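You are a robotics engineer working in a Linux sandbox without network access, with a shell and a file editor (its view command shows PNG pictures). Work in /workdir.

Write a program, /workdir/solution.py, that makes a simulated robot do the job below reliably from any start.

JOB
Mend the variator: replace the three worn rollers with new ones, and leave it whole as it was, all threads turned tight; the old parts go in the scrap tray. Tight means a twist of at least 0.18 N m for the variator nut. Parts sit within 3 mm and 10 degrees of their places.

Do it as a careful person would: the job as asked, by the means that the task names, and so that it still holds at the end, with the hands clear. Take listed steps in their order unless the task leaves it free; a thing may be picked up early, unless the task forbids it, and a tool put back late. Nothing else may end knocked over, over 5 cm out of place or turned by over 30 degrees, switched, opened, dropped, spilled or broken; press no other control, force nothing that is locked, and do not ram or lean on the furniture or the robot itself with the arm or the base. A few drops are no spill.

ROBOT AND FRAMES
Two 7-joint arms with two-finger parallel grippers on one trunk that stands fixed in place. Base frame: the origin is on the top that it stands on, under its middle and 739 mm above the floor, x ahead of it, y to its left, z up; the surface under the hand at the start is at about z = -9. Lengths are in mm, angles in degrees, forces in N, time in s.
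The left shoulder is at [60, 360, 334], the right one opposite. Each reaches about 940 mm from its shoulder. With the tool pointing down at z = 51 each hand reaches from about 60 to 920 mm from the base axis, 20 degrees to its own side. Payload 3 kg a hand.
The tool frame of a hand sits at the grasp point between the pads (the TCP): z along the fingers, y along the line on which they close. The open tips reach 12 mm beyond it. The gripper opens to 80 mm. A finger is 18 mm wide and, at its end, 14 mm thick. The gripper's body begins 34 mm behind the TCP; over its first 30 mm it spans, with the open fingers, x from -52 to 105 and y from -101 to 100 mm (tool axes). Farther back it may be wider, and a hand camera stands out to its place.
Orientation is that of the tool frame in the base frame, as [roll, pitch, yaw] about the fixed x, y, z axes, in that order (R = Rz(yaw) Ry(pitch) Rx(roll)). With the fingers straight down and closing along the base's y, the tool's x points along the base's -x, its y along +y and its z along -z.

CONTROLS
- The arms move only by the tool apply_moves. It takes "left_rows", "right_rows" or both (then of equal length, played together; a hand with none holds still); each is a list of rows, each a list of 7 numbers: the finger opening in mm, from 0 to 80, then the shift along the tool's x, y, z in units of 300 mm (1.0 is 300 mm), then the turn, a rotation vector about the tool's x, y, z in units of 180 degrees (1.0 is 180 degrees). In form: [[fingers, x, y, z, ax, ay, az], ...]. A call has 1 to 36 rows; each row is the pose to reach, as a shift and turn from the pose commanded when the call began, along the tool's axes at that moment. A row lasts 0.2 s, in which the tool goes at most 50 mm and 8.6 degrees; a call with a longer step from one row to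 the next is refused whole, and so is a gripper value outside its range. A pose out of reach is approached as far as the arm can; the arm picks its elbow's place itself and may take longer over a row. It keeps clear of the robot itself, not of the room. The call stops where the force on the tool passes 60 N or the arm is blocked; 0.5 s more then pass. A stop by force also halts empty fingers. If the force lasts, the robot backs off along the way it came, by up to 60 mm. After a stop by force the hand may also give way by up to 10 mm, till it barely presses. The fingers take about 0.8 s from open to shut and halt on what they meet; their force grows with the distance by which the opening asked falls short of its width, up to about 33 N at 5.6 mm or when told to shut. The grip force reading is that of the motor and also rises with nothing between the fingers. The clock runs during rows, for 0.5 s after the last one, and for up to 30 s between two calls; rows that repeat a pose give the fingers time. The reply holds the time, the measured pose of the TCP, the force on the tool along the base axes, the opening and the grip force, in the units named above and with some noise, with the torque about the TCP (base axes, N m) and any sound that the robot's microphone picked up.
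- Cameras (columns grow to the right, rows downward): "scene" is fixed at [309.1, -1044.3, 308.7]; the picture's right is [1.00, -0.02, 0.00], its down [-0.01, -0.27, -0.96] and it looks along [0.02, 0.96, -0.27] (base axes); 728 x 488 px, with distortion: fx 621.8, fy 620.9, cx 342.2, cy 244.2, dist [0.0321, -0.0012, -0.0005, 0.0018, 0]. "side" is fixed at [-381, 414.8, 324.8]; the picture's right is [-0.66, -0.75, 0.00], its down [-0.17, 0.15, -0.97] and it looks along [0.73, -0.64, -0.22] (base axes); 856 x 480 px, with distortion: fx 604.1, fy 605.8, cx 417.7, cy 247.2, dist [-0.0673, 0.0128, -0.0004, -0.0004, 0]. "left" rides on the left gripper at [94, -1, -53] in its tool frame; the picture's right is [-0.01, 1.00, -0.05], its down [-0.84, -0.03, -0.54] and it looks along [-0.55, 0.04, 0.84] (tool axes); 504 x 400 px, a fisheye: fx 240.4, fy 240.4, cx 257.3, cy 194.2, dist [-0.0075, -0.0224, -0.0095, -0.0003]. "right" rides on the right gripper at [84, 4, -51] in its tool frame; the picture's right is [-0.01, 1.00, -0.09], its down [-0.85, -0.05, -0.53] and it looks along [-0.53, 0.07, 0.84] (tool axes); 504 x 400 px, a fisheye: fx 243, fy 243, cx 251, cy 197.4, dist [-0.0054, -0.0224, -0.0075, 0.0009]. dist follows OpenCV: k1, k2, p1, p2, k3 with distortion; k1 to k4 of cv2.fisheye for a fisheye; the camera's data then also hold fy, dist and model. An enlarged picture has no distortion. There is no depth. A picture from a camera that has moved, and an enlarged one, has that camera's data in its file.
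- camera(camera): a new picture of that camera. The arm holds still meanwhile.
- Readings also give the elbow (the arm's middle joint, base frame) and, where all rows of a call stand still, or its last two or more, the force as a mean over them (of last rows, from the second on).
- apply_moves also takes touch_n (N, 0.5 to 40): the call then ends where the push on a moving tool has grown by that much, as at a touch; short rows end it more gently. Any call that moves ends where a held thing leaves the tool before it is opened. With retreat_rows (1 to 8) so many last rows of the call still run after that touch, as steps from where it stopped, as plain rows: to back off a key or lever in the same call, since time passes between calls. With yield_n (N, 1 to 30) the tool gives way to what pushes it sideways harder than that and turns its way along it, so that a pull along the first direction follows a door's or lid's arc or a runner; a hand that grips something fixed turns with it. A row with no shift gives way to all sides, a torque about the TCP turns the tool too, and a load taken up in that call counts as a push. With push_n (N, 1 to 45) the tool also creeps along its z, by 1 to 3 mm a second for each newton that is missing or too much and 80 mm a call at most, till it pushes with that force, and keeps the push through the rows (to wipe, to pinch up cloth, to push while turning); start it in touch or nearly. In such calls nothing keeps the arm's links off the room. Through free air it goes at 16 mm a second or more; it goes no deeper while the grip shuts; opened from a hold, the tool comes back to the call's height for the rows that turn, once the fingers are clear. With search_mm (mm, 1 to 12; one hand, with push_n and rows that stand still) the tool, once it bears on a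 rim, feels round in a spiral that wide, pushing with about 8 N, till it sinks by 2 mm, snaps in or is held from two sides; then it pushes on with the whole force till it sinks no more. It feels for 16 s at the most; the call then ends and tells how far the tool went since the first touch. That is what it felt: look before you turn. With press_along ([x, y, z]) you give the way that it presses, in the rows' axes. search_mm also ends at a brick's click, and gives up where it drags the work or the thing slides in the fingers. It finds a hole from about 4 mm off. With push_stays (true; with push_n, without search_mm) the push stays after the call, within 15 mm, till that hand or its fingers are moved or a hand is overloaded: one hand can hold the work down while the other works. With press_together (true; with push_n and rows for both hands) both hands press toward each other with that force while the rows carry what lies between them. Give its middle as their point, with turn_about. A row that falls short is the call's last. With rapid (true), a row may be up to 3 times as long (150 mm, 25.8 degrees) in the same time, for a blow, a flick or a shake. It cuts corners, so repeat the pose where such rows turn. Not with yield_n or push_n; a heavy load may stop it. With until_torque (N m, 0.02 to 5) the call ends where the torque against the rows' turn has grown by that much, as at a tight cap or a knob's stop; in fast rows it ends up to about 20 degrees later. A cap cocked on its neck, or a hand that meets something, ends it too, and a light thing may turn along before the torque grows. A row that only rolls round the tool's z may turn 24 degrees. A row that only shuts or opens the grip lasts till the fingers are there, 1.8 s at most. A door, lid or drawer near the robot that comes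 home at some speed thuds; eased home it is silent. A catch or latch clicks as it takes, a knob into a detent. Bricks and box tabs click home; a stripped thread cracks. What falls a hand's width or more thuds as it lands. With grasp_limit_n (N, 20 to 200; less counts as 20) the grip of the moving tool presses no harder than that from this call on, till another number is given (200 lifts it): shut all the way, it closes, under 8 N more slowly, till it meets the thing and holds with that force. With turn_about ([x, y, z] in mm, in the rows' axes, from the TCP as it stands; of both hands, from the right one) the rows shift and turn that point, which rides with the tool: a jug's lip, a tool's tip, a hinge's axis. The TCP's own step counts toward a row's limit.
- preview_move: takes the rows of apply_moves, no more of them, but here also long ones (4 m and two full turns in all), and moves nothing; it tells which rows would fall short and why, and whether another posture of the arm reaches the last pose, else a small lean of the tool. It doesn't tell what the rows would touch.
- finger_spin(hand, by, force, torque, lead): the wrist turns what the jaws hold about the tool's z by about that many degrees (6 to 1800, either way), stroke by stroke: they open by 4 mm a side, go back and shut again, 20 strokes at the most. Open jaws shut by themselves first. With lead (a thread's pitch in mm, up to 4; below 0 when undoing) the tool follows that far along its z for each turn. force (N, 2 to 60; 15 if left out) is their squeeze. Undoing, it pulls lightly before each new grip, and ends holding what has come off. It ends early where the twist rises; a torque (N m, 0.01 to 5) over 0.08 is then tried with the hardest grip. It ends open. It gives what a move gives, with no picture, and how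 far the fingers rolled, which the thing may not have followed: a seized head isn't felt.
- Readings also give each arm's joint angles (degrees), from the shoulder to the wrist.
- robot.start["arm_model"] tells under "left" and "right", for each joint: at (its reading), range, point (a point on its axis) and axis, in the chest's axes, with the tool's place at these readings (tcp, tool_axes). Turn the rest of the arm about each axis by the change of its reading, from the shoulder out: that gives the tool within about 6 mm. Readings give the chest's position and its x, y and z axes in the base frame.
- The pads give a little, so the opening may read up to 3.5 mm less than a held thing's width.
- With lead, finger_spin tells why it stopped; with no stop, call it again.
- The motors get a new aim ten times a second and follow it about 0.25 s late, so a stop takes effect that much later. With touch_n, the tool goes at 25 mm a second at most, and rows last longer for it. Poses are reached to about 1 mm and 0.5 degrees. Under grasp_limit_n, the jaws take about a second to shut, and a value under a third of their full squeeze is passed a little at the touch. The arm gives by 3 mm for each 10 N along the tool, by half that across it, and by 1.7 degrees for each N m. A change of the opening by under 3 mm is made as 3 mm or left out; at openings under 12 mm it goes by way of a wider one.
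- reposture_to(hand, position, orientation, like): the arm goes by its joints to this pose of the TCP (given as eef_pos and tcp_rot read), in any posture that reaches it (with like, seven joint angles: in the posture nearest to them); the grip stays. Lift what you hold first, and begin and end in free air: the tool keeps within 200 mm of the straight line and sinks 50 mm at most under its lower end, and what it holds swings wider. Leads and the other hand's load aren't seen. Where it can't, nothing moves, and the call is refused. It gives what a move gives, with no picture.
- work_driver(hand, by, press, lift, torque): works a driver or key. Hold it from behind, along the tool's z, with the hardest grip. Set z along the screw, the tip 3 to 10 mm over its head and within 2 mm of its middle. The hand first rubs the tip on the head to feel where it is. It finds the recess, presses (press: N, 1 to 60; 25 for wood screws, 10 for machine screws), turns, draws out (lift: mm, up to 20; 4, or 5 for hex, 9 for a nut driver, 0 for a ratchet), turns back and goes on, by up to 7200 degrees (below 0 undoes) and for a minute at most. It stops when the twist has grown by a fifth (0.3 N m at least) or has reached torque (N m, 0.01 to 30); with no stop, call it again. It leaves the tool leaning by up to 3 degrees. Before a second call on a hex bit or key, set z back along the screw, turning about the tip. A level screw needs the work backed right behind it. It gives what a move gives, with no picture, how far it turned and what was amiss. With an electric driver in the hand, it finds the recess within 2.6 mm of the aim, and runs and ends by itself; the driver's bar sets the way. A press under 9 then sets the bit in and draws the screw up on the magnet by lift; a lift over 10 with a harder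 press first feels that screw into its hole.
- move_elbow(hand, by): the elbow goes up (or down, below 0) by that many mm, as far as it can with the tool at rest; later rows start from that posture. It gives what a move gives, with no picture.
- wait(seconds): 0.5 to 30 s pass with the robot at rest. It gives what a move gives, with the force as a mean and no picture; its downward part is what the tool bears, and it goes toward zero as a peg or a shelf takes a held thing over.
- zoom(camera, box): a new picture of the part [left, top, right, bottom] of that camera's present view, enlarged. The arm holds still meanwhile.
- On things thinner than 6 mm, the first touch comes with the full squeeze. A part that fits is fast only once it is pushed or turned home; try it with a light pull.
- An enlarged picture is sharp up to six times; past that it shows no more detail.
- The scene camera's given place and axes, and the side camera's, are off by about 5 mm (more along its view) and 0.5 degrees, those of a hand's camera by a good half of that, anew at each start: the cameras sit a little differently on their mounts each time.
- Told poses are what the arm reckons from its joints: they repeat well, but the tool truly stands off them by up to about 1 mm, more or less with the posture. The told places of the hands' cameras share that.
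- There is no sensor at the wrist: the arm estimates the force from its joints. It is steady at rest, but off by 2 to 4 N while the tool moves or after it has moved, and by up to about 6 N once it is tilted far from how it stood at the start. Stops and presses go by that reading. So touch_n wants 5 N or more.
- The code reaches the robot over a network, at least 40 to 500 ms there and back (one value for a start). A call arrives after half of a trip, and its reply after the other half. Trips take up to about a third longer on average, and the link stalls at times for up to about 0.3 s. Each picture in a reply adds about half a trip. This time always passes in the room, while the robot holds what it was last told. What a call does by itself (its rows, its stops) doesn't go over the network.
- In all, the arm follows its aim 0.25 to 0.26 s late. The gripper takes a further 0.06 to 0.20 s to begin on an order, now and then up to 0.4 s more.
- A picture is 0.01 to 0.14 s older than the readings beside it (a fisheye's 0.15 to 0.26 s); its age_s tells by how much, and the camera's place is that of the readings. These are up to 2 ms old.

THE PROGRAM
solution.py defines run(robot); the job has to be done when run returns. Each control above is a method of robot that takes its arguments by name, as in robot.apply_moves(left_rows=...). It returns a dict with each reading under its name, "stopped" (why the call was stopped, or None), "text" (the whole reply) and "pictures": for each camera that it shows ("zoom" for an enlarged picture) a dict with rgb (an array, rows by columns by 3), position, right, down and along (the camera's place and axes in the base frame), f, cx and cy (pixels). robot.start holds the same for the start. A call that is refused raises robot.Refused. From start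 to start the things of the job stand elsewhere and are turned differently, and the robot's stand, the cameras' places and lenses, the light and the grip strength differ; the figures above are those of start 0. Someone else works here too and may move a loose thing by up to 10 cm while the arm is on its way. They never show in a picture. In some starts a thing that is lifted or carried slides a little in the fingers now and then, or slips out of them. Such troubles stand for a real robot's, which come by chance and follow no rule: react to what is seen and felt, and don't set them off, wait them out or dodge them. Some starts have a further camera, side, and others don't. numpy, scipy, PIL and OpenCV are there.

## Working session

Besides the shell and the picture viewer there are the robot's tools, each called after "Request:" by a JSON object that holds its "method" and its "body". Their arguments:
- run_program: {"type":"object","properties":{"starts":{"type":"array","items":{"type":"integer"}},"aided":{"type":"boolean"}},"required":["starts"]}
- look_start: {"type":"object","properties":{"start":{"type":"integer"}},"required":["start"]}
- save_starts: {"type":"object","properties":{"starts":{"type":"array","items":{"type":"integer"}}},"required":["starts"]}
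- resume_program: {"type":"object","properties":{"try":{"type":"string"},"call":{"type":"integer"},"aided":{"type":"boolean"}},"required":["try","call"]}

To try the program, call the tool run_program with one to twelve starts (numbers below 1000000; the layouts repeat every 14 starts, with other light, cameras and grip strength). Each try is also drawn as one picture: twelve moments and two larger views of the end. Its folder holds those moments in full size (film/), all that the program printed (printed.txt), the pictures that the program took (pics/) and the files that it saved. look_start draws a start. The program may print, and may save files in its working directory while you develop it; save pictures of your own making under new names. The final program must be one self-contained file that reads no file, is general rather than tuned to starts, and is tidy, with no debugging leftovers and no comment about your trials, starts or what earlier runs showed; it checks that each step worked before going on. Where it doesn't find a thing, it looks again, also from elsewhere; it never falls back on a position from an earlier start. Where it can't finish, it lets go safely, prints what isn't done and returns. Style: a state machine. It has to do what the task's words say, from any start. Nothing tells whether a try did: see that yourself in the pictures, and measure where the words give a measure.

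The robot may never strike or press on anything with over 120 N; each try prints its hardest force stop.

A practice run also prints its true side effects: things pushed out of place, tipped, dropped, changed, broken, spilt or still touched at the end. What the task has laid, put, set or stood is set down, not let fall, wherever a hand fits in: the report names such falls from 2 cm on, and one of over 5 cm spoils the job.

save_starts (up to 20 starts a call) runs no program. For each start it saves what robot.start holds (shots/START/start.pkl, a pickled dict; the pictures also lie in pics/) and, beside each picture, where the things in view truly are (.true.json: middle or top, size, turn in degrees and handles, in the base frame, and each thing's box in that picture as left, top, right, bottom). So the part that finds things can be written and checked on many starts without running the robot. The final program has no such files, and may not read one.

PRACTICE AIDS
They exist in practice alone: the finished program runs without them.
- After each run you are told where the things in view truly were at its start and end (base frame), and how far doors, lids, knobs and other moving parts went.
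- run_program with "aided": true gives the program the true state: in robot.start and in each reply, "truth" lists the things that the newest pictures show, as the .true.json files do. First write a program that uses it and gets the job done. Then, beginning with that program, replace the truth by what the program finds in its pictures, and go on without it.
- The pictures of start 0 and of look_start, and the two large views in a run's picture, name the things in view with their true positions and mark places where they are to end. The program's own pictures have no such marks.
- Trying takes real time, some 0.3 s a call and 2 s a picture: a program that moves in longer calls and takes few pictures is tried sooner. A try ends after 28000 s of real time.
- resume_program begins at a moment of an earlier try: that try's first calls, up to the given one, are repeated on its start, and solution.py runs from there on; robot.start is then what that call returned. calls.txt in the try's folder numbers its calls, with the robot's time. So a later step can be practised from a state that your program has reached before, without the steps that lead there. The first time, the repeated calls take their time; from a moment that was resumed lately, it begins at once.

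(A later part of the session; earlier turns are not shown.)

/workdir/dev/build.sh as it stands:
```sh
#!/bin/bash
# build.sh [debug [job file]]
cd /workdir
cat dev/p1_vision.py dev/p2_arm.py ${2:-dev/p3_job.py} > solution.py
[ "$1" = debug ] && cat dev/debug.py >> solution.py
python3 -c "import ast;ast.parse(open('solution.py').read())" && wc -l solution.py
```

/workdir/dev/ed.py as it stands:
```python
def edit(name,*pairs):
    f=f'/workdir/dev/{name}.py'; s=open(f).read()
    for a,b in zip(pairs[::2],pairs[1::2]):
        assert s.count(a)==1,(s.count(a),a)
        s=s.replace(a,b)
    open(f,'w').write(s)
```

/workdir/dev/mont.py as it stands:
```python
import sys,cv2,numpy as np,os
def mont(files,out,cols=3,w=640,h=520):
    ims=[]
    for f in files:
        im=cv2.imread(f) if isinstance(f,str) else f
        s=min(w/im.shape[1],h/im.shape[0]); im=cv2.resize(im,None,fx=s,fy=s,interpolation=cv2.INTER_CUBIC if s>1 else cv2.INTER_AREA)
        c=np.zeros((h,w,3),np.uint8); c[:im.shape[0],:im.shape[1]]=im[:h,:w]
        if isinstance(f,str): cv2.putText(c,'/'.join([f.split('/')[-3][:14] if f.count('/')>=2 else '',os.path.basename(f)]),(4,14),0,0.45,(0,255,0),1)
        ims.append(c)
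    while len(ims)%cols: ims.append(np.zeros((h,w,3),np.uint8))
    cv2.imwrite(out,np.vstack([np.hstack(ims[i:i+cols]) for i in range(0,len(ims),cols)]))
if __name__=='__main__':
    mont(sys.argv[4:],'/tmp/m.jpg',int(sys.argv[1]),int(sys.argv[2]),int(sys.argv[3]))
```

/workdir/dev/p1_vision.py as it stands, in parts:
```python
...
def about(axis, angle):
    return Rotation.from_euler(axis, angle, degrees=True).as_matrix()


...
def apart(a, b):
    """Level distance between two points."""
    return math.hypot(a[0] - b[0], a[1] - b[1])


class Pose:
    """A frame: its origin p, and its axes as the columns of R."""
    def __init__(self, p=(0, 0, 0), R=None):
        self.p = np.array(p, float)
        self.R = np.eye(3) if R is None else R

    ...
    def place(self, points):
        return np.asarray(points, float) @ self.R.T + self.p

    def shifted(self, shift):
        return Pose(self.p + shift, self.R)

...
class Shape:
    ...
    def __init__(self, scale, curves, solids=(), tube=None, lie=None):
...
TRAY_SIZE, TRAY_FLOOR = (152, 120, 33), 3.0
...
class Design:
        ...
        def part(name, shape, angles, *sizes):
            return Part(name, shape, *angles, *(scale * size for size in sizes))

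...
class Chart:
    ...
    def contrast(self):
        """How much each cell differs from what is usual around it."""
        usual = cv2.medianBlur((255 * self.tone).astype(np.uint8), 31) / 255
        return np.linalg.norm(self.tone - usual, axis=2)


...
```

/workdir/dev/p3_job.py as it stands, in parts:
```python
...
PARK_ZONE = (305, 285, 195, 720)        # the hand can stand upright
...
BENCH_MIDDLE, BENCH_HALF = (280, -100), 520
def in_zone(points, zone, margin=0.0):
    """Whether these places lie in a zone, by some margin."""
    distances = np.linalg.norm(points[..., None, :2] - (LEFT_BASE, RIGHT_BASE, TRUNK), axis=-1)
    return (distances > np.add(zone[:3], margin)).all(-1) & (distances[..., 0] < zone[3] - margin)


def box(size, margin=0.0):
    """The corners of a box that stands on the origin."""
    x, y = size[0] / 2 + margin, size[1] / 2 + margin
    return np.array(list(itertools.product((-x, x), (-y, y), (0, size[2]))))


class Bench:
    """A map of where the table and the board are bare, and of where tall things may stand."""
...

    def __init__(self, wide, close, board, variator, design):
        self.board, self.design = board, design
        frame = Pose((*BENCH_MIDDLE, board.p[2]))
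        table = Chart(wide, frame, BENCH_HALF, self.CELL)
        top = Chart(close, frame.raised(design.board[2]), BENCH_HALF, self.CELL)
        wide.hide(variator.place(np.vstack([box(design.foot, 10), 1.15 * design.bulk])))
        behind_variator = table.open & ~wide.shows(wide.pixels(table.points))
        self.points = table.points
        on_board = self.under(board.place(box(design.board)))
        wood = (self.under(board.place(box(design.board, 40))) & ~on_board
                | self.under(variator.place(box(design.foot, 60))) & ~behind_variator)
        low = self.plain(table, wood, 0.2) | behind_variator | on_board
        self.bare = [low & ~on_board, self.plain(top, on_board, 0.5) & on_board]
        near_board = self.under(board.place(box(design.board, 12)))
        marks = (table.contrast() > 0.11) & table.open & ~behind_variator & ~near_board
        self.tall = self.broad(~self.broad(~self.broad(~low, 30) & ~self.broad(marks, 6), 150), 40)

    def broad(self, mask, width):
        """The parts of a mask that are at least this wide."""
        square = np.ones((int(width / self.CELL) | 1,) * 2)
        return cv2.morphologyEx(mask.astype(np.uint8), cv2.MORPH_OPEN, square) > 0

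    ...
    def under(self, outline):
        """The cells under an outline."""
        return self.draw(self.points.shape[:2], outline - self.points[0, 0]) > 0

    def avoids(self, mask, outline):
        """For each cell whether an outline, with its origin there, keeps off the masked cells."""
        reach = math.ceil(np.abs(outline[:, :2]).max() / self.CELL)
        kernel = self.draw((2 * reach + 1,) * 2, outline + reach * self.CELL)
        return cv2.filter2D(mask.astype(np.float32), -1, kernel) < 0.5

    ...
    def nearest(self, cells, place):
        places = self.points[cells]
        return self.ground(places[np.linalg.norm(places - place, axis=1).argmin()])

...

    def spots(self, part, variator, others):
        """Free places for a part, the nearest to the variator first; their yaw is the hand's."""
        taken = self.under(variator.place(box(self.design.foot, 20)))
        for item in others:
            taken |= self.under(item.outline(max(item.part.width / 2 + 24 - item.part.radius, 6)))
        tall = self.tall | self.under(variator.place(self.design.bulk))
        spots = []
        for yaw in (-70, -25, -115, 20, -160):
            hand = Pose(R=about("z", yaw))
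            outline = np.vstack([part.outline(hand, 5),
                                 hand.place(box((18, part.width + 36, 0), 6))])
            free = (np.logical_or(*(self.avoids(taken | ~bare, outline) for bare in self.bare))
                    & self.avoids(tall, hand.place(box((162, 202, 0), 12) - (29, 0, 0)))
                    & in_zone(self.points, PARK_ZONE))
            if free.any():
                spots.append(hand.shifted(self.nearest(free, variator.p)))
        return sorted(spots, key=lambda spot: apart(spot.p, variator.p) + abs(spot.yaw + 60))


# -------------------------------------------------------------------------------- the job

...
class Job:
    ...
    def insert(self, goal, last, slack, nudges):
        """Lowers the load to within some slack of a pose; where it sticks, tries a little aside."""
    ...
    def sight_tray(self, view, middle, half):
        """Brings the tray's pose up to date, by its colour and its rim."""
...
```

```bash
cd /workdir && sed -n 471,900p dev/p3_job.py; cat dev/debug.py
```

```text
        return nut

    def regrip_nut(self, nut, turn):
        """After a stroke by this turn, goes back by as much for a new grip."""
        nut.pose = nut.pose.raised(-turn / 360 * self.design.pitch)
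        self.arm.jaws(nut.part.width + 8.5)
        self.arm.roll(-turn)
        self.arm.move(pointing(nut.part.grasp(nut.pose, 0).p, facing(self.arm.pose)))
        self.close_on(nut.part.width, "nut")

    def ways_to_take(self, item):
        """Grips on a lying thing that have room, best first: (tool pose, width, play)."""
        design, part, outward = self.design, item.part, heading(item.pose.p - self.arm.shoulder)
        usual = outward - 30 if item.yaw is None else item.yaw
        leans = (-TIP_BACK,) if item.kind == NEW and part is design.standing_roller else ()
        rated = [(100 + abs(turn) + 200 * rank, part.grasp(item.pose, usual + turn, lean), part.width, 8)
                 for rank, lean in enumerate((*leans, 0, 25, 38)) for turn in range(-180, 180, 15)]
        if part is design.roller:
            yaw = nearest_turn(item.pose.yaw, outward, 180)
            rated += [(turn / 2 + abs(lean - LEAN), pointing(item.middle + UP * 1.3, yaw + turn, lean, PAD_CORNER),
                       design.roller_length, 5) for turn in (0, 180) for lean in (LEAN, 38, 10)]
        around = np.vstack([self.variator.place(design.bulk),
                            self.variator.place(design.variator[self.level].points),
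                            self.bench.board.place(design.board_edges.points),
                            *([self.tray.place(TRAY_RIM.points)] if self.tray else []),
                            *(other.outline() for other in self.lying if other is not item)])
        tall = self.bench.points[::4, ::4][self.bench.tall[::4, ::4]] + UP * 80

        def cost(way):
            wrist = way[1].place(-200 * UP)
            cramped = 500 * (not in_zone(wrist, PARK_ZONE, -10)) + 10 * in_way(way[1], 0, tall)
            return way[2] == part.width, way[0] + cramped

        ways = []
        for _, tool, width, play in sorted(rated, key=cost):
            alike = any(gap(tool, way[0])[1] < (40 if width == part.width else 5) for way in ways)
            if len(ways) < 5 and not alike and not in_way(tool, width + play, around):
                ways.append((tool, width, play))
        first = item.misses % max(len(ways), 1)
        return ways[first:] + ways[:first]

    # States

    def make_room(self):
        """Takes the right arm out of the left one's way."""
        self.idle_arm.travel([[RIGHT_REST]], 0)

    def survey(self):
        """Finds the variator and the board, and maps the bench."""
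        design, overview = self.design, None
        for wide in self.lookouts():
            overview = overview or wide
            if not self.variator:
                self.variator, _ = self.find_blue(wide, design.variator[self.level], design.foot, 62)
                self.home = self.home or self.variator
            if self.variator and not self.bench:
                board, close = self.find_blue(wide, design.board_edges, design.board)
                self.bench = board and Bench(overview, close, board, self.variator, design)
            if self.variator and self.bench:
                return
        raise Setback("the variator or the roller board is not in sight")

    def slide_near(self):
        """Slides the variator to where the hand can lean over each of its seats."""
        place = self.bench.work_place(self.variator, self.lying, self.margin)
        if place:
            self.slide_to(place)
        self.placed = True

    def measure(self):
        """Learns the camera's mount and the variator's size by sight, and its height by touch."""
        arm, rough, sightings = self.arm, self.variator, []
        for turn, height in ((110, 225), (110, 135), (0, 135), (0, 225), (-110, 225), (-110, 135)):
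            hover = pointing(rough.p + UP * height, arm.easy_yaw(rough.p) + turn)
            arm.travel([[hover]], self.table + CLEAR)
            view = self.look(rough.place(drum(80, 10, 60)))
            score, pose = match(view, self.design.variator[self.level], view.at_any_size(rough),
                                16, (3, 3, 5, 1, 1, 2), cell=0.6)
            if score < 0.55:
                self.variator, self.placed = None, False
                raise Setback("the variator is not where it was")
            sightings.append((view, pose))
        mount, scale, variator = calibrate(arm.mount, sightings)
        gear = Design(scale).parts["gear"]
        on_gear = pointing(variator.p + UP * (gear.seat + gear.height + FINGER_TIP), facing(arm.pose))
        arm.jaws(32 * scale)
        arm.move(on_gear.raised(28))
        if arm.creep(on_gear.raised(10), step=3) and not arm.creep(on_gear.raised(-10), step=0.6):
            error = arm.pose.p[2] - on_gear.p[2]
        else:
            raise Setback("the gear is not felt where it is seen")
        print("  CAL", mount.p - arm.mount.p, round(scale, 4), variator.p, round(error, 2))
        arm.mount, self.design = mount.raised(-error), Design(scale)
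        self.variator = variator.raised(error)
        self.table, self.measured, self.bench = self.variator.p[2], True, None
        arm.move(hover)
        arm.jaws(80)

    def undo_nut(self):
        """Unscrews the nut stroke by stroke, till a light pull lifts it."""
        arm, lead = self.arm, self.design.pitch * STROKE / 360
        nut = self.grip_nut(-STROKE / 2)
        arm.roll(-1, PRESS)
        arm.roll(-39, step=5)
        arm.roll(40 - STROKE, -lead - PRESS)
        for _ in range(11):
            self.regrip_nut(nut, -STROKE)
            hold = arm.pose.inverse() @ Pose(nut.pose.p, about("z", facing(arm.pose) - nut.part.grip))
            arm.roll(-STROKE, -lead)
            near_the_end = nut.pose.p[2] > self.table + self.design.shaft_top - 6
            if near_the_end and arm.creep(arm.pose.raised(7), step=1):
                self.level, self.jammed = self.level - 1, False
                self.lift(Item(nut.kind, nut.part, arm.pose @ hold), 20)
                return
        raise Setback("the nut does not come off")

    def take_off(self):
        """Lifts the top part off the shaft."""
        item = self.top_part(self.work_yaw())
        rise = self.design.shaft_top - item.part.seat
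        self.grasp(item, item.part.grasp(item.pose, self.work_yaw()), item.part.width, 8)
        self.level -= 1
        self.lift(item, rise + 10)

    def lay_down(self):
        """Lays the held part on a free place of the board or the table."""
        item, others, plate = self.held, list(self.lying), self.design.parts["plate"]
        if self.level:
            spots = self.bench.spots(plate, self.variator, others)
            others += [Item("plate", plate, spot) for spot in spots[:1]]
        if item.part is self.design.standing_roller and leaning(item.pose.inverse()) < -5:
            tipped = pointing(UP * self.design.roller.radius, 90, TIP_OVER, item.middle)
            item.part, item.pose = self.design.roller, tipped.inverse()
        hand = item.pose.inverse()
        goals = [spot.turned("z", -facing(hand)) @ hand
                 for spot in self.bench.spots(item.part, self.variator, others)]
        if not goals:
            raise Setback(f"there is no free place for the {item.kind}")
        goal = goals[0]
        try:
            options = [[goal.raised(40), goal] for goal in goals]
            goal = goals[self.arm.travel(options, self.table + CLEAR)]
            if not 1 < self.lower(goal.raised(-4), 28, 28) < 13:
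                raise Setback(f"the place for the {item.kind} is not flat")
        except Setback:
            self.bench.shun(goal.p)
            raise
        self.let_go(8, 55)
        item.pose, item.yaw = Pose(self.bench.ground(item.pose.p), item.pose.R).levelled(), facing(goal)
        if not self.sight_lying(item, 8):
            raise Setback(f"the {item.kind} is not seen where it was laid")
        self.lying.append(item)

    def inspect(self):
        """Sees what lies in each seat of the open variator."""
        yaw, roller = nearest_turn(self.work_yaw(), facing(self.arm.pose), 60), self.design.roller
        seats = dict.fromkeys(SEATS, ASKEW)
        for turn in (0, 60, -60):
            view = self.visit_shaft(yaw + turn)
            view.hide(self.variator.place(drum(7, 50, self.design.shaft_top)))
            places = {angle: self.variator @ self.design.seat(angle)
                      for angle in SEATS if seats[angle] == ASKEW}
            if self.cream is None:
                colours = [view.colour(seat.place(roller.patch)) for seat in places.values()]
                self.cream = np.median(sorted(colours, key=sum)[WORN_COUNT:], axis=0)
            for angle, seat in places.items():
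                seats[angle] = self.stuff(view, roller, seat, 0.08)
                if seats[angle] == NEW:
                    score, pose = match(view, roller.shape, [seat], 3, ON_GROUND)
                    if score < 0.42 or apart(pose.p, seat.p) > 2.5 or gap(pose, seat)[1] > 9:
                        seats[angle] = ASKEW
            if ASKEW not in seats.values():
                break
        self.seats = seats
        self.renewed = len(self.seats_with(NEW)) == len(SEATS)

    def extract(self):
        """Pinches a worn roller by its ends and lifts it out of its seat."""
        angle = self.seats_with(WORN, ASKEW)[0]
        kind, play = (WORN, 3.6) if self.seats[angle] == WORN else (NEW, 8)
        try:
            item = Item(kind, self.design.roller, self.visit_seat(angle))
        except OutOfReach:
            self.placed, self.margin = False, self.margin + 20
            raise
        grip = pointing(item.middle + UP * 3.2, item.pose.yaw, LEAN, PAD_CORNER)
        self.grasp(item, grip, self.design.roller_length, play, 16)
        self.seats[angle] = None
        self.lift(item, 30)

    def sight_tray(self, view, middle, half):
        """Brings the tray's pose up to date, by its colour and its rim."""
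        self.tray = None
        for score, pose in find_slabs(view, (*middle[:2], self.table), half, RED, TRAY_SIZE, count=2):
            guesses = [guess.turned("z", turn) for guess in view.at_any_size(pose) for turn in (0, -2, 2)]
            if score + match(view, TRAY_RIM, guesses, 14, (3, 3, 10, 1, 1, 3), cell=0.8)[0] > 1.28:
                self.tray = pose
                break
        return self.tray

    def in_tray(self, place):
        return self.tray and all(abs(self.tray.inverse().place(place)[:2]) < np.divide(TRAY_SIZE[:2], 2))

    def find_tray(self):
        if not any(self.sight_tray(wide, BENCH_MIDDLE, BENCH_HALF) for wide in self.lookouts()):
            raise Setback("the scrap tray is not in sight")

    def scrap(self):
        """Sets the held roller down in the scrap tray."""
        tray, yaw = self.tray, heading(self.arm.shoulder - self.tray.p)
        spots = tray.place([(x, y, TRAY_FLOOR + self.held.part.height / 2)
                            for y in (0, -22, 22) for x in (0, -40, 40, -20, 20)])
        spots = sorted(spots, key=lambda spot: max(apart(spot, LEFT_BASE), 845))
        free = next(spot for spot in spots
                    if all(apart(spot - tray.p, used) > 30 for used in self.scrapped[-2:]))
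        goals = [pointing(spot, yaw, lean, self.held.middle)
                 for spot, lean in ((free, 25), (free, 36), (spots[0], 36), (spots[0], 46))
                 if apart(spot, LEFT_BASE) < 770 + 3.3 * lean or lean > 40]
        goal = goals[self.arm.travel([[goal.at_height(self.table + CLEAR), goal] for goal in goals],
                                     self.table + CLEAR)]
        if not self.sight_tray(self.look(), tray.p, 220) or apart(self.tray.p, tray.p) > 20:
            raise Setback("the scrap tray is not where it was")
        if self.lower(goal.shifted(self.tray.p - tray.p).raised(-3), 45, 45) > 26:
            raise Setback("the roller does not get down into the tray")
        self.check_load()
        self.scrapped.append(self.arm.pose.place(self.held.middle) - self.tray.p)
        self.let_go(6, 50)

    def hunt(self):
        """Looks for a kind of thing whose place is not known: on the shaft, then on the bench."""
        kind, design = self.missing()[0], self.design
        near = self.bench.board.p if self.last_seen is None or kind == NEW else self.last_seen
        if kind == STACK[self.level]:
            self.visit_shaft(self.work_yaw())
            if self.sight_on_shaft(kind):
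                self.level += 1
                return
        forms = [design.parts[kind]] if kind in STACK else [design.roller, design.standing_roller]
        count = len(self.seats_with(None)) if kind == NEW else 1
        self.arm.jaws(80)
        glimpsed = []
        for wide in self.lookouts():
            earlier = list(glimpsed)
            places = find_blobs(wide, (*BENCH_MIDDLE, self.table + 12), BENCH_HALF, forms[0].radius, 24)
            for place in sorted(places, key=lambda place: apart(place, near)):
                known = any(apart(place, item.pose.p) < item.part.radius + 4 for item in self.lying)
                if (known or apart(place, self.variator.p) < 60 or self.in_tray(place)
                        or not in_zone(place, REACH_ZONE)):
                    continue
                ground = Pose(self.bench.ground(place))
                view = self.look(forms[0].outline(ground, forms[0].radius + 5))
                for part in forms:
                    item = Item(kind, part, ground)
                    if self.sight_lying(item, part.radius, 0.55, view):
                        glimpsed.append(item.pose.p)
                        if not self.bench.is_tall(place) or any(apart(item.pose.p, p) < 5 for p in earlier):
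                            self.lying.append(item)
                            count -= 1
                        break
                if not count:
                    break
            if kind not in self.missing():
                return
        raise Setback(f"the {kind} is not in sight")

    def fetch(self):
        """Picks up the thing that is wanted next."""
        def ease(item):
            ways = self.ways_to_take(item)
            return -item.misses, -ways[0][1] if ways else -99, apart(item.pose.p, LEFT_BASE)

        item = max((item for item in self.lying if item.kind == self.wanted()), key=ease)
        for _ in range(3):
            ways, before = self.ways_to_take(item), item.pose
            if not ways:
                break
            hover = self.table + np.interp(apart(before.p, LEFT_BASE), (200, 320), (75, CLEAR))
            tool, width, play = ways[self.arm.travel([[way[0].raised(50), way[0]] for way in ways], hover)]
            self.arm.jaws(width + play)
            if not self.sight_lying(item, 12):
                self.lying.remove(item)
                self.last_seen = before.p
                raise Setback(f"the {item.kind} is not where it was")
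            turn = nearest_turn(item.pose.yaw - before.yaw, 0, item.part.period)
            if apart(item.pose.p, before.p) < 6 and abs(turn) < 12:
                item.misses += 1
                tool = Pose(item.pose.p, about("z", turn)) @ tool.shifted(-before.p)
                self.grasp(item, tool, width, play, 22)
                self.lying.remove(item)
                self.lift(item, 30)
                return
        raise Setback(f"the fingers find no way to the {item.kind}")

    def seat_roller(self):
        """Lowers the held roller into an empty seat, as far as the fingers fit."""
        seat = self.visit_seat(self.seats_with(None)[0])
        self.sight_load()
        goal = pointing(seat.p + UP * self.held.part.height / 2, seat.yaw, LEAN, self.held.middle)
        lowest = pointing(seat.p + UP * 15 * self.design.scale, seat.yaw, LEAN, PAD_CORNER)
        self.insert(goal.at_height(max(goal.p[2], lowest.p[2])), 16, 1.8, SIDEWAYS)
        self.seats = None
        self.let_go(4, 85)

    def put_on(self):
        """Puts the held part on the shaft."""
        arm, item, part = self.arm, self.held, self.held.part
        yaw = nearest_turn(self.variator.yaw + facing(item.pose.inverse()), self.work_yaw(), part.period)
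        self.visit_shaft(yaw, back=30 if item.kind == "plate" else 0)
        height = self.design.shaft_top - 5
        in_line = self.line_up()
        self.insert(in_line.raised(height), 18, 3.4, AROUND)
        if item.kind == "plate":
            self.insert(in_line.raised(part.seat + 12), height - part.seat - 12, 2.8, AROUND)
            in_line, height = self.line_up(), part.seat + 12
        self.insert(in_line.raised(part.seat - 1.5), height - part.seat + 1.5, 2.8 if item.kind == "plate" else 9, TURNED)
        self.let_go(8, self.table + CLEAR - arm.pose.p[2])
        self.level += 1
        self.top_part(yaw)

    def start_nut(self):
        """Sets the held nut on the shaft, and turns it till it withstands a light pull."""
        arm, nut = self.arm, self.held
        yaw = nearest_turn(self.variator.yaw + facing(nut.pose.inverse()),
                           arm.easy_yaw(self.variator.p) + STROKE / 2, nut.part.period)
        self.visit_shaft(yaw)
        on_shaft = self.lower(self.line_up().raised(self.design.shaft_top - 5), 18) < 6.5
        self.check_load()
        nut.misses += 1
        if not on_shaft:
            raise Setback("the nut does not go onto the shaft")
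        arm.roll(STROKE, 1 + self.design.pitch * STROKE / 360)
        if arm.creep(arm.pose.raised(7), step=1):
            raise Setback("the nut's thread does not take")
        self.let_go(8, self.table + CLEAR - arm.pose.p[2])
        self.level, self.nut_down = self.level + 1, False

    def run_down_nut(self):
        """Screws the nut down stroke by stroke, till it is just short of the washer."""
        nut = self.grip_nut(STROKE / 2)
        turn = 360 * (nut.pose.p[2] - self.table - nut.part.seat - 0.5) / self.design.pitch
        while turn > 20:
            stroke, turn = min(turn, STROKE), turn - STROKE
            if not self.arm.roll(stroke, self.design.pitch * stroke / 360, until_torque=TWIST):
                break
            if turn > 20:
                self.regrip_nut(nut, STROKE)
        self.arm.jaws(nut.part.width + 8.5)
        self.nut_down = True

    def tighten(self):
        """Presses the variator on the table by its nut, and turns the nut slowly till it is tight.

        It is tight when the wrist reads the twist, or when its flats force the jaws apart.
        """
        arm, torques, stiff = self.arm, [], False
        nut = self.grip_nut(STROKE / 2)
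        arm.roll(0.1, PRESS)
        width = arm.width
        for turn in [0.5] * 5 + [6] * int(STROKE / 6):
            arm.roll(turn, self.design.pitch * turn / 360, step=3)
            torques.append(arm.torque)
            twist = np.mean(torques[-5:]) - np.median(torques[:-5]) if len(torques) > 9 else 0
            stiff = twist > TWIST or arm.width > width + 1
            if stiff:
                break
        arm.roll(0.1, -PRESS)
        arm.jaws(nut.part.width + 8.5)
        self.nut_down = self.top_part(facing(arm.pose)).pose.p[2] < self.table + nut.part.seat + 1.2
        self.tight, self.jammed = stiff and self.nut_down, stiff and not self.nut_down
        if not self.tight:
            raise Setback("the nut jams" if self.jammed else "the nut is not tight yet")

    def slide_back(self):
        """Slides the variator back to where it stood."""
        self.slide_to(self.home.at_height(self.table))

    def recover(self):
        """Takes stock of what the hand holds, and draws it clear."""
        arm = self.arm
        arm.jaws(arm.opening)
        if self.held and arm.width < 5:
            print(f"The {self.held.kind} was dropped.")
            if self.held.kind in (WORN, NEW):
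                self.seats = None
            self.held, self.last_seen = None, arm.pose.p
        if not self.held and not arm.opening:
            arm.jaws(min(arm.width + 7, 80))
        arm.move(arm.pose.at_height(max(arm.pose.p[2], arm.headroom)), step=6)

    def undone(self):
        """What is still to do."""
        steps = {"the worn rollers are not all in the scrap tray": len(self.scrapped) >= WORN_COUNT,
                 "the new rollers are not all in their seats": self.renewed,
                 f"not back on the shaft: {', '.join(STACK[self.level:])}": self.level == len(STACK),
                 "the nut is not tightened": self.tight}
        return [step for step, done in steps.items() if not done]

    def leave(self):
        """Takes the hand clear, after laying down what it may still hold."""
        for step in (self.recover, self.lay_down, self.recover, self.lay_down, self.withdraw):
            try:
                if self.held or step != self.lay_down:
                    step()
            except (Setback, self.arm.robot.Refused) as setback:
                print(f"LEAVE: {setback}")

    def withdraw(self):
        self.arm.follow(self.arm.approach(self.arm.pose, self.arm.headroom)[1::-1])


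def run(robot):
    job, setbacks = Job(robot), Counter()
    state = job.next_state()
    for _ in range(120):
        if state is State.DONE or max(setbacks.values(), default=0) > PATIENCE:
            break
        print(state.name)
        try:
            getattr(job, state.name.lower())()
            state = job.next_state()
        except (Setback, robot.Refused) as setback:
            print(f"{state.name}: {setback}")
            setbacks[state, str(setback)] += 1
            state = State.RECOVER
    job.leave()
    print(f"Not done: {'; '.join(job.undone())}." if job.undone() else "Done: the variator is mended.")


# ============================================================ DEBUG WRAPPER (not in final build)
import pickle as _pickle, time as _time, traceback as _tb
np.set_printoptions(precision=1, suppress=True, linewidth=200)
_LOG = {"views": [], "matches": []}
_TRUTH = []
_FILE = open("log.txt", "w", buffering=1)
_print = print


def print(*a):
    _print(*a, file=_FILE)
    if str(a[0]).startswith(("Done", "Not done")):
        _print(*a)


class _Spy:
    def __init__(self, robot):
        self._r, self.start, self.Refused, self.n = robot, robot.start, robot.Refused, 0

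    def __getattr__(self, name):
        def call(**kw):
            global _TRUTH
            self.n += 1
            side = kw.get("hand") or kw.get("camera") or ("left" if "left_rows" in kw else "right")
            extra = {k: v for k, v in kw.items() if not k.endswith("_rows") and k not in ("hand", "camera", "position", "orientation", "like")}
            try:
                r = getattr(self._r, name)(**kw)
            except self.Refused as e:
                print(f"  #{self.n} {name} REFUSED {e}")
                raise
            if r.get("truth") and r.get("pictures"):
                _TRUTH = r["truth"]
            if name == "preview_move":
                if "fall short" in r["text"]:
                    print(f"  #{self.n} preview: {r['text'].split('short: ')[1].replace('(1 is at the shoulder)', '').split(' posture')[0][:130]}")
            elif "time_s" in r and side + "_eef_pos" in r:
                p = Pose(r[side + "_eef_pos"], about("xyz", r[side + "_tcp_rot"]))
                sound = [l for l in r["text"].split("\n") if "sound" in l.lower() or "heard" in l.lower()]
                print(f"  #{self.n} {side[0]} {name[:5]}{len(kw.get(side + '_rows', []))} t{r['time_s']} {p.p} y{nearest_turn(facing(p), 0):.1f} l{leaning(p):.1f}"
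                      f" w{r[side + '_width']} F{np.array(r[side + '_contact_force'])} Mz{r[side + '_moment'][2]}"
                      f" J{np.array(r[side + '_joint angles']).round().astype(int).tolist()} {extra or ''} {(r['stopped'] or '')[:75]} {sound or ''}")
            return r
        return call


_look, _match, _run = Arm.look, match, run


def _spy_look(self, points=None):
    v = _look(self, points)
    v.index = len(_LOG["views"])
    v.call = self.robot.n
    v.truth = _TRUTH
    _LOG["views"].append(dict(picture={k: x for k, x in v.picture.items() if k != "rgb"}, call=v.call,
                              camera=(v.camera.p, v.camera.R), tool=(v.tool.p, v.tool.R), width=self.width, truth=_TRUTH))
    return v


def match(view, shape, guesses, radius, spread, *a, **k):
    t = _time.process_time()
    score, pose = _match(view, shape, guesses, radius, spread, *a, **k)
    who = "<".join(f.name for f in _tb.extract_stack()[-2:-4:-1])
    print(f"  #{view.call} v{view.index} m{len(_LOG['matches'])} {who} score {score:.2f} at {pose.p} off {pose.p - guesses[0].p}"
          f" yaw {pose.yaw:.1f} tilt {pose.tilt:.1f} ({_time.process_time() - t:.1f}s)")
    _LOG["matches"].append(dict(view=view.index, shape=dict(shape.__dict__, lie=(shape.lie.p, shape.lie.R)), guesses=[(g.p, g.R) for g in guesses], radius=radius,
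                                spread=spread, a=a, k=k, score=score, pose=(pose.p, pose.R), who=who, open=np.packbits(view.open)))
    return score, pose


Arm.look = _spy_look
import zlib as _zlib, io as _io, base64 as _b64
_next_state, _init = Job.next_state, Job.__init__
_RESUME = None


class _Out(_pickle.Pickler):
    def persistent_id(self, o):
        return "robot" if isinstance(o, _Spy) else o.__name__ if isinstance(o, type) and o.__module__ == Job.__module__ else None


def _spy_next_state(self):
    state = {k: v for k, v in self.__dict__.items()}
    for arm in (self.arm, self.idle_arm):
        arm.lens = dict(arm.lens, rgb=np.zeros(np.shape(arm.lens["rgb"]), np.uint8))
    b = _io.BytesIO()
    _Out(b).dump(state)
    _LOG.setdefault("jobs", {})[self.arm.robot.n] = _zlib.compress(b.getvalue(), 1)
    return _next_state(self)


def _spy_init(self, robot):
    if not _RESUME:
        return _init(self, robot)
    u = _pickle.Unpickler(_io.BytesIO(_zlib.decompress(_b64.b64decode(_RESUME[1]))))
    u.persistent_load = lambda name: robot if name == "robot" else globals()[name]
    self.__dict__.update(u.load())
    robot.n = _RESUME[0]
    exec(_RESUME[2], globals(), dict(job=self))


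Job.next_state, Job.__init__ = _spy_next_state, _spy_init


def run(robot):
    try:
        _run(_Spy(robot))
    finally:
        _pickle.dump(_LOG, open("percept.pkl", "wb"))
```

```bash
cd /workdir && cat dev/bench_pic.py dev/t_common.py dev/ed.py dev/st.sh && ls runs | tail -30
```

```text
"""bench_pic.py RUN_startN... : the bench maps, made anew from the survey's views, with the true leaflet"""
import sys; sys.path.insert(0,'/workdir/dev')
from t_common import *
ims=[]
for r in sys.argv[1:]:
    T=Try(r); J=job_at(r,160)
    ms=[m for m in T.matches if 'find_blue' in m['who']]; close=T.view(ms[-1]['view'])
    wi=max(i for i in range(ms[-1]['view']) if T.views[i]['picture'].get('model')=='fisheye'); wide=T.view(wi)
    tr={t['name']:t for v in T.views[:wi+1] for t in v['truth'] if 'centre' in t}
    im=Chart(wide,Pose((*BENCH_MIDDLE,J.table)),BENCH_HALF,2).rgb[...,::-1].copy()
    b=Bench(wide,close,J.bench.board,J.variator,J.design); V,D=J.variator,J.design
    im[b.bare[0]]+=(0,35,0); im[b.bare[1]]+=(0,50,50); im[b.tall]*=0.5
    im=np.clip(im,0,255).astype(np.uint8)
    px=lambda p:tuple(int(v) for v in (p[:2]-b.points[0,0,:2])/2)
    L=tr['variator leaflet']; cv2.polylines(im,[cv2.convexHull(np.array([px(p) for p in Pose(L['centre'],about('z',L['yaw'])).place(box(L['size']))]))],True,(255,0,255))
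    lying=[]
    for name in ('plate','nut','washer','gear'):
        c=b.spots(D.parts[name],V,lying)
        if not c: print('  none',name); continue
        p=c[0].p; lying.append(Item(name,D.parts[name],c[0]))
        cv2.circle(im,px(p),int(D.parts[name].radius/2),(0,0,255),2)
    ims.append(im[40:480,100:480])
n=len(ims); mont(ims,'/tmp/m.jpg',min(n,4),380,440)
import sys,pickle,time,glob,os
sys.path.insert(0,'/workdir/dev')
for _f in ('p1_vision','p2_arm','p3_job'):
    if os.path.exists(f'/workdir/dev/{_f}.py'): exec(compile(open(f'/workdir/dev/{_f}.py').read(),f'/workdir/dev/{_f}.py','exec'))
from mont import mont
np.set_printoptions(precision=2,suppress=True,linewidth=160)
class Try:
    """the views and matches of a debug run"""
    def __init__(s,folder):
        s.dir=folder if os.path.isdir(folder) else '/workdir/runs/'+folder
        s.name=os.path.basename(s.dir.rstrip('/'))
        d=pickle.load(open(s.dir+'/percept.pkl','rb')); s.views,s.matches=d['views'],d['matches']
        s.files=sorted([f for f in glob.glob(s.dir+'/pics/*.png') if not os.path.basename(f).startswith('000_')],key=lambda f:int(os.path.basename(f).split('_')[0]))
        s.files=s.files[len(s.files)-len(s.views):]
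    def view(s,i):
        v=s.views[i]; pic=dict(v['picture'],rgb=cv2.imread(s.files[i])[...,::-1])
        return View(pic,Pose(*v['camera']),Pose(*v['tool']),v['width'])
    def match(s,j):
        m=s.matches[j]; v=s.view(m['view']); sh=Shape.__new__(Shape); sh.__dict__.update(m['shape']); sh.lie=Pose(*sh.lie)
        v.open=np.unpackbits(m['open'])[:v.open.size].reshape(v.open.shape)
        return v,sh,Pose(*m['pose']),m
    def draw(s,j):
        v,sh,p,m=s.match(j); return overlay(v,[(sh,p)],text=f"{s.name} m{j} {m['who'][:18]} {m['score']:.2f}")
def overlay(view,items=(),z=2,text=''):
    im=np.clip(view.rgb[...,::-1],0,255).astype(np.uint8).copy()
    im[view.open==0]=(im[view.open==0]*0.8+np.array([0,0,35])).astype(np.uint8)
    im=cv2.resize(im,None,fx=z,fy=z,interpolation=cv2.INTER_CUBIC)
    for shape,pose in items:
        _,_,px,_=view.edges(shape,pose)
        for x,y in px: cv2.circle(im,(int(round((x+.5)*z-.5)),int(round((y+.5)*z-.5))),2,(0,255,0),-1)
    cv2.putText(im,text,(4,30),0,1.1,(0,255,255),2)
    return im
def job_at(run,call):
    import zlib,io
    jobs=pickle.load(open(f'/workdir/runs/{run}/percept.pkl','rb'))['jobs']
    u=pickle.Unpickler(io.BytesIO(zlib.decompress(jobs[max(k for k in jobs if k<=call)])))
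    u.persistent_load=lambda name: None if name=='robot' else globals()[name]
    J=Job.__new__(Job); J.__dict__.update(u.load()); return J
def edit(name,*pairs):
    f=f'/workdir/dev/{name}.py'; s=open(f).read()
    for a,b in zip(pairs[::2],pairs[1::2]):
        assert s.count(a)==1,(s.count(a),a)
        s=s.replace(a,b)
    open(f,'w').write(s)
#!/bin/bash
# st.sh RUN... : states (abbreviated) with setbacks and their call numbers
for r in "$@"; do for d in /workdir/runs/$r*; do echo "== $(basename $d)"; awk '/^  #/{n=substr($1,2)+0} /^[A-Z_]+$/{if($1!="RECOVER"){split($1,a,"_"); printf "%s ", tolower(substr(a[1],1,4))}; next} /^[A-Z]/{printf "[%d %s] ", n, $0}' $d/log.txt | sed 's/make surv \(slid \)\?meas surv find undo lay take lay take lay take lay insp/…/; s/the //g; s/extr scra extr scra extr scra/3X/; s/hunt fetc seat insp fetc seat insp fetc seat insp/3S/; s/fetc put fetc put fetc put/3P/; s/fetc star run tigh/N/'; echo; done; done
011_start7
012_start0
013_start0
014_start1
014_start12
015_start1
015_start11
015_start12
015_start2
016_start11
016_start12
016_start2
017_start12
018_start0
018_start11
018_start12
018_start2
018_start3
019_start12
020_start12
021_start12
022_start12
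023_start0
023_start11
023_start12
023_start2
023_start3
023_start4
023_start5
023_start6
```

```bash
cd /workdir && python3 dev/bench_pic.py 023_start11 023_start0 023_start3 023_start4
```

```text
  none plate
```

View /tmp/m.jpg

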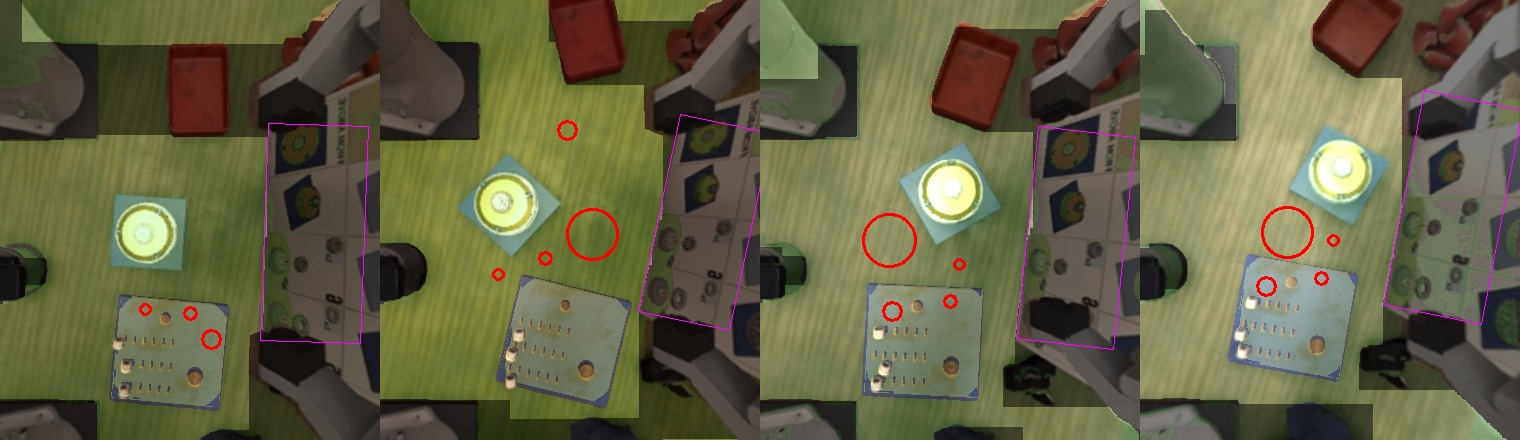

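```bash
cd /workdir && cat > /tmp/e.py <<'EOF'
import sys; sys.path.insert(0,'/workdir/dev')
from ed import edit
edit('p3_job',
'''    def __init__(self, wide, close, board, variator, design):''',
'''    def __init__(self, wide, close, board, variator, tray, design):''',
'''        near_board = self.under(board.place(box(design.board, 12)))
        marks = (table.contrast() > 0.11) & table.open & ~behind_variator & ~near_board
        self.tall = self.broad(~self.broad(~self.broad(~low, 30) & ~self.broad(marks, 6), 150), 40)
''',
'''        known = behind_variator | self.under(board.place(box(design.board, 12)))
        if tray:
            known |= self.under(tray.place(box(TRAY_SIZE, 18)))
        marks = self.broad((table.contrast() > 0.11) & table.open & ~known, 6)
        self.tall = self.broad(~self.broad(~self.broad(~low & ~known, 30) & ~marks, 150), 40)
''',
'''        spots = []
        for yaw in (-70, -25, -115, 20, -160):
            hand = Pose(R=about("z", yaw))
            outline = np.vstack([part.outline(hand, 5),
                                 hand.place(box((18, part.width + 36, 0), 6))])
            free = (np.logical_or(*(self.avoids(taken | ~bare, outline) for bare in self.bare))
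                    & self.avoids(tall, hand.place(box((162, 202, 0), 12) - (29, 0, 0)))
                    & in_zone(self.points, PARK_ZONE))
            if free.any():
                spots.append(hand.shifted(self.nearest(free, variator.p)))
        return sorted(spots, key=lambda spot: apart(spot.p, variator.p) + abs(spot.yaw + 60))
''',
'''        spots = []
        for yaw in (-70, -25, -115, 20, -160):
            hand = Pose(R=about("z", yaw))
            outline = np.vstack([part.outline(hand, 5),
                                 hand.place(box((18, part.width + 36, 0), 6))])
            free = (np.logical_or(*(self.avoids(taken | ~bare, outline) for bare in self.bare))
                    & self.avoids(tall, hand.place(box((162, 202, 0), 12 - squeeze) - (29, 0, 0)))
                    & in_zone(self.points, PARK_ZONE, -2 * squeeze))
            if free.any():
                spots.append(hand.shifted(self.nearest(free, variator.p)))
        if not spots and squeeze < 14:
            return self.spots(part, variator, others, squeeze + 7)
        return sorted(spots, key=lambda spot: apart(spot.p, variator.p) + abs(spot.yaw + 60))
''',
'''    def spots(self, part, variator, others):
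        """Free places for a part, the nearest to the variator first; their yaw is the hand's."""
        taken = self.under(variator.place(box(self.design.foot, 20)))
''',
'''    def spots(self, part, variator, others, squeeze=0):
        """Free places for a part, the nearest to the variator first; their yaw is the hand's.

        Where there is none, the margins are squeezed.
        """
        taken = self.under(variator.place(box(self.design.foot, 20 - squeeze)))
''',
'''                self.bench = board and Bench(overview, close, board, self.variator, design)
''',
'''                tray = self.sight_tray(wide, BENCH_MIDDLE, BENCH_HALF)
                self.bench = board and Bench(overview, close, board, self.variator, tray, design)
''')
EOF
python3 /tmp/e.py; sed -i 's/b=Bench(wide,close,J.bench.board,J.variator,J.design)/b=Bench(wide,close,J.bench.board,J.variator,J.tray,J.design)/' dev/bench_pic.py; python3 dev/bench_pic.py 023_start11 023_start0 023_start3 023_start4 023_start2 023_start5 023_start6 023_start12; dev/build.sh debug
```

```text
1763 solution.py
```

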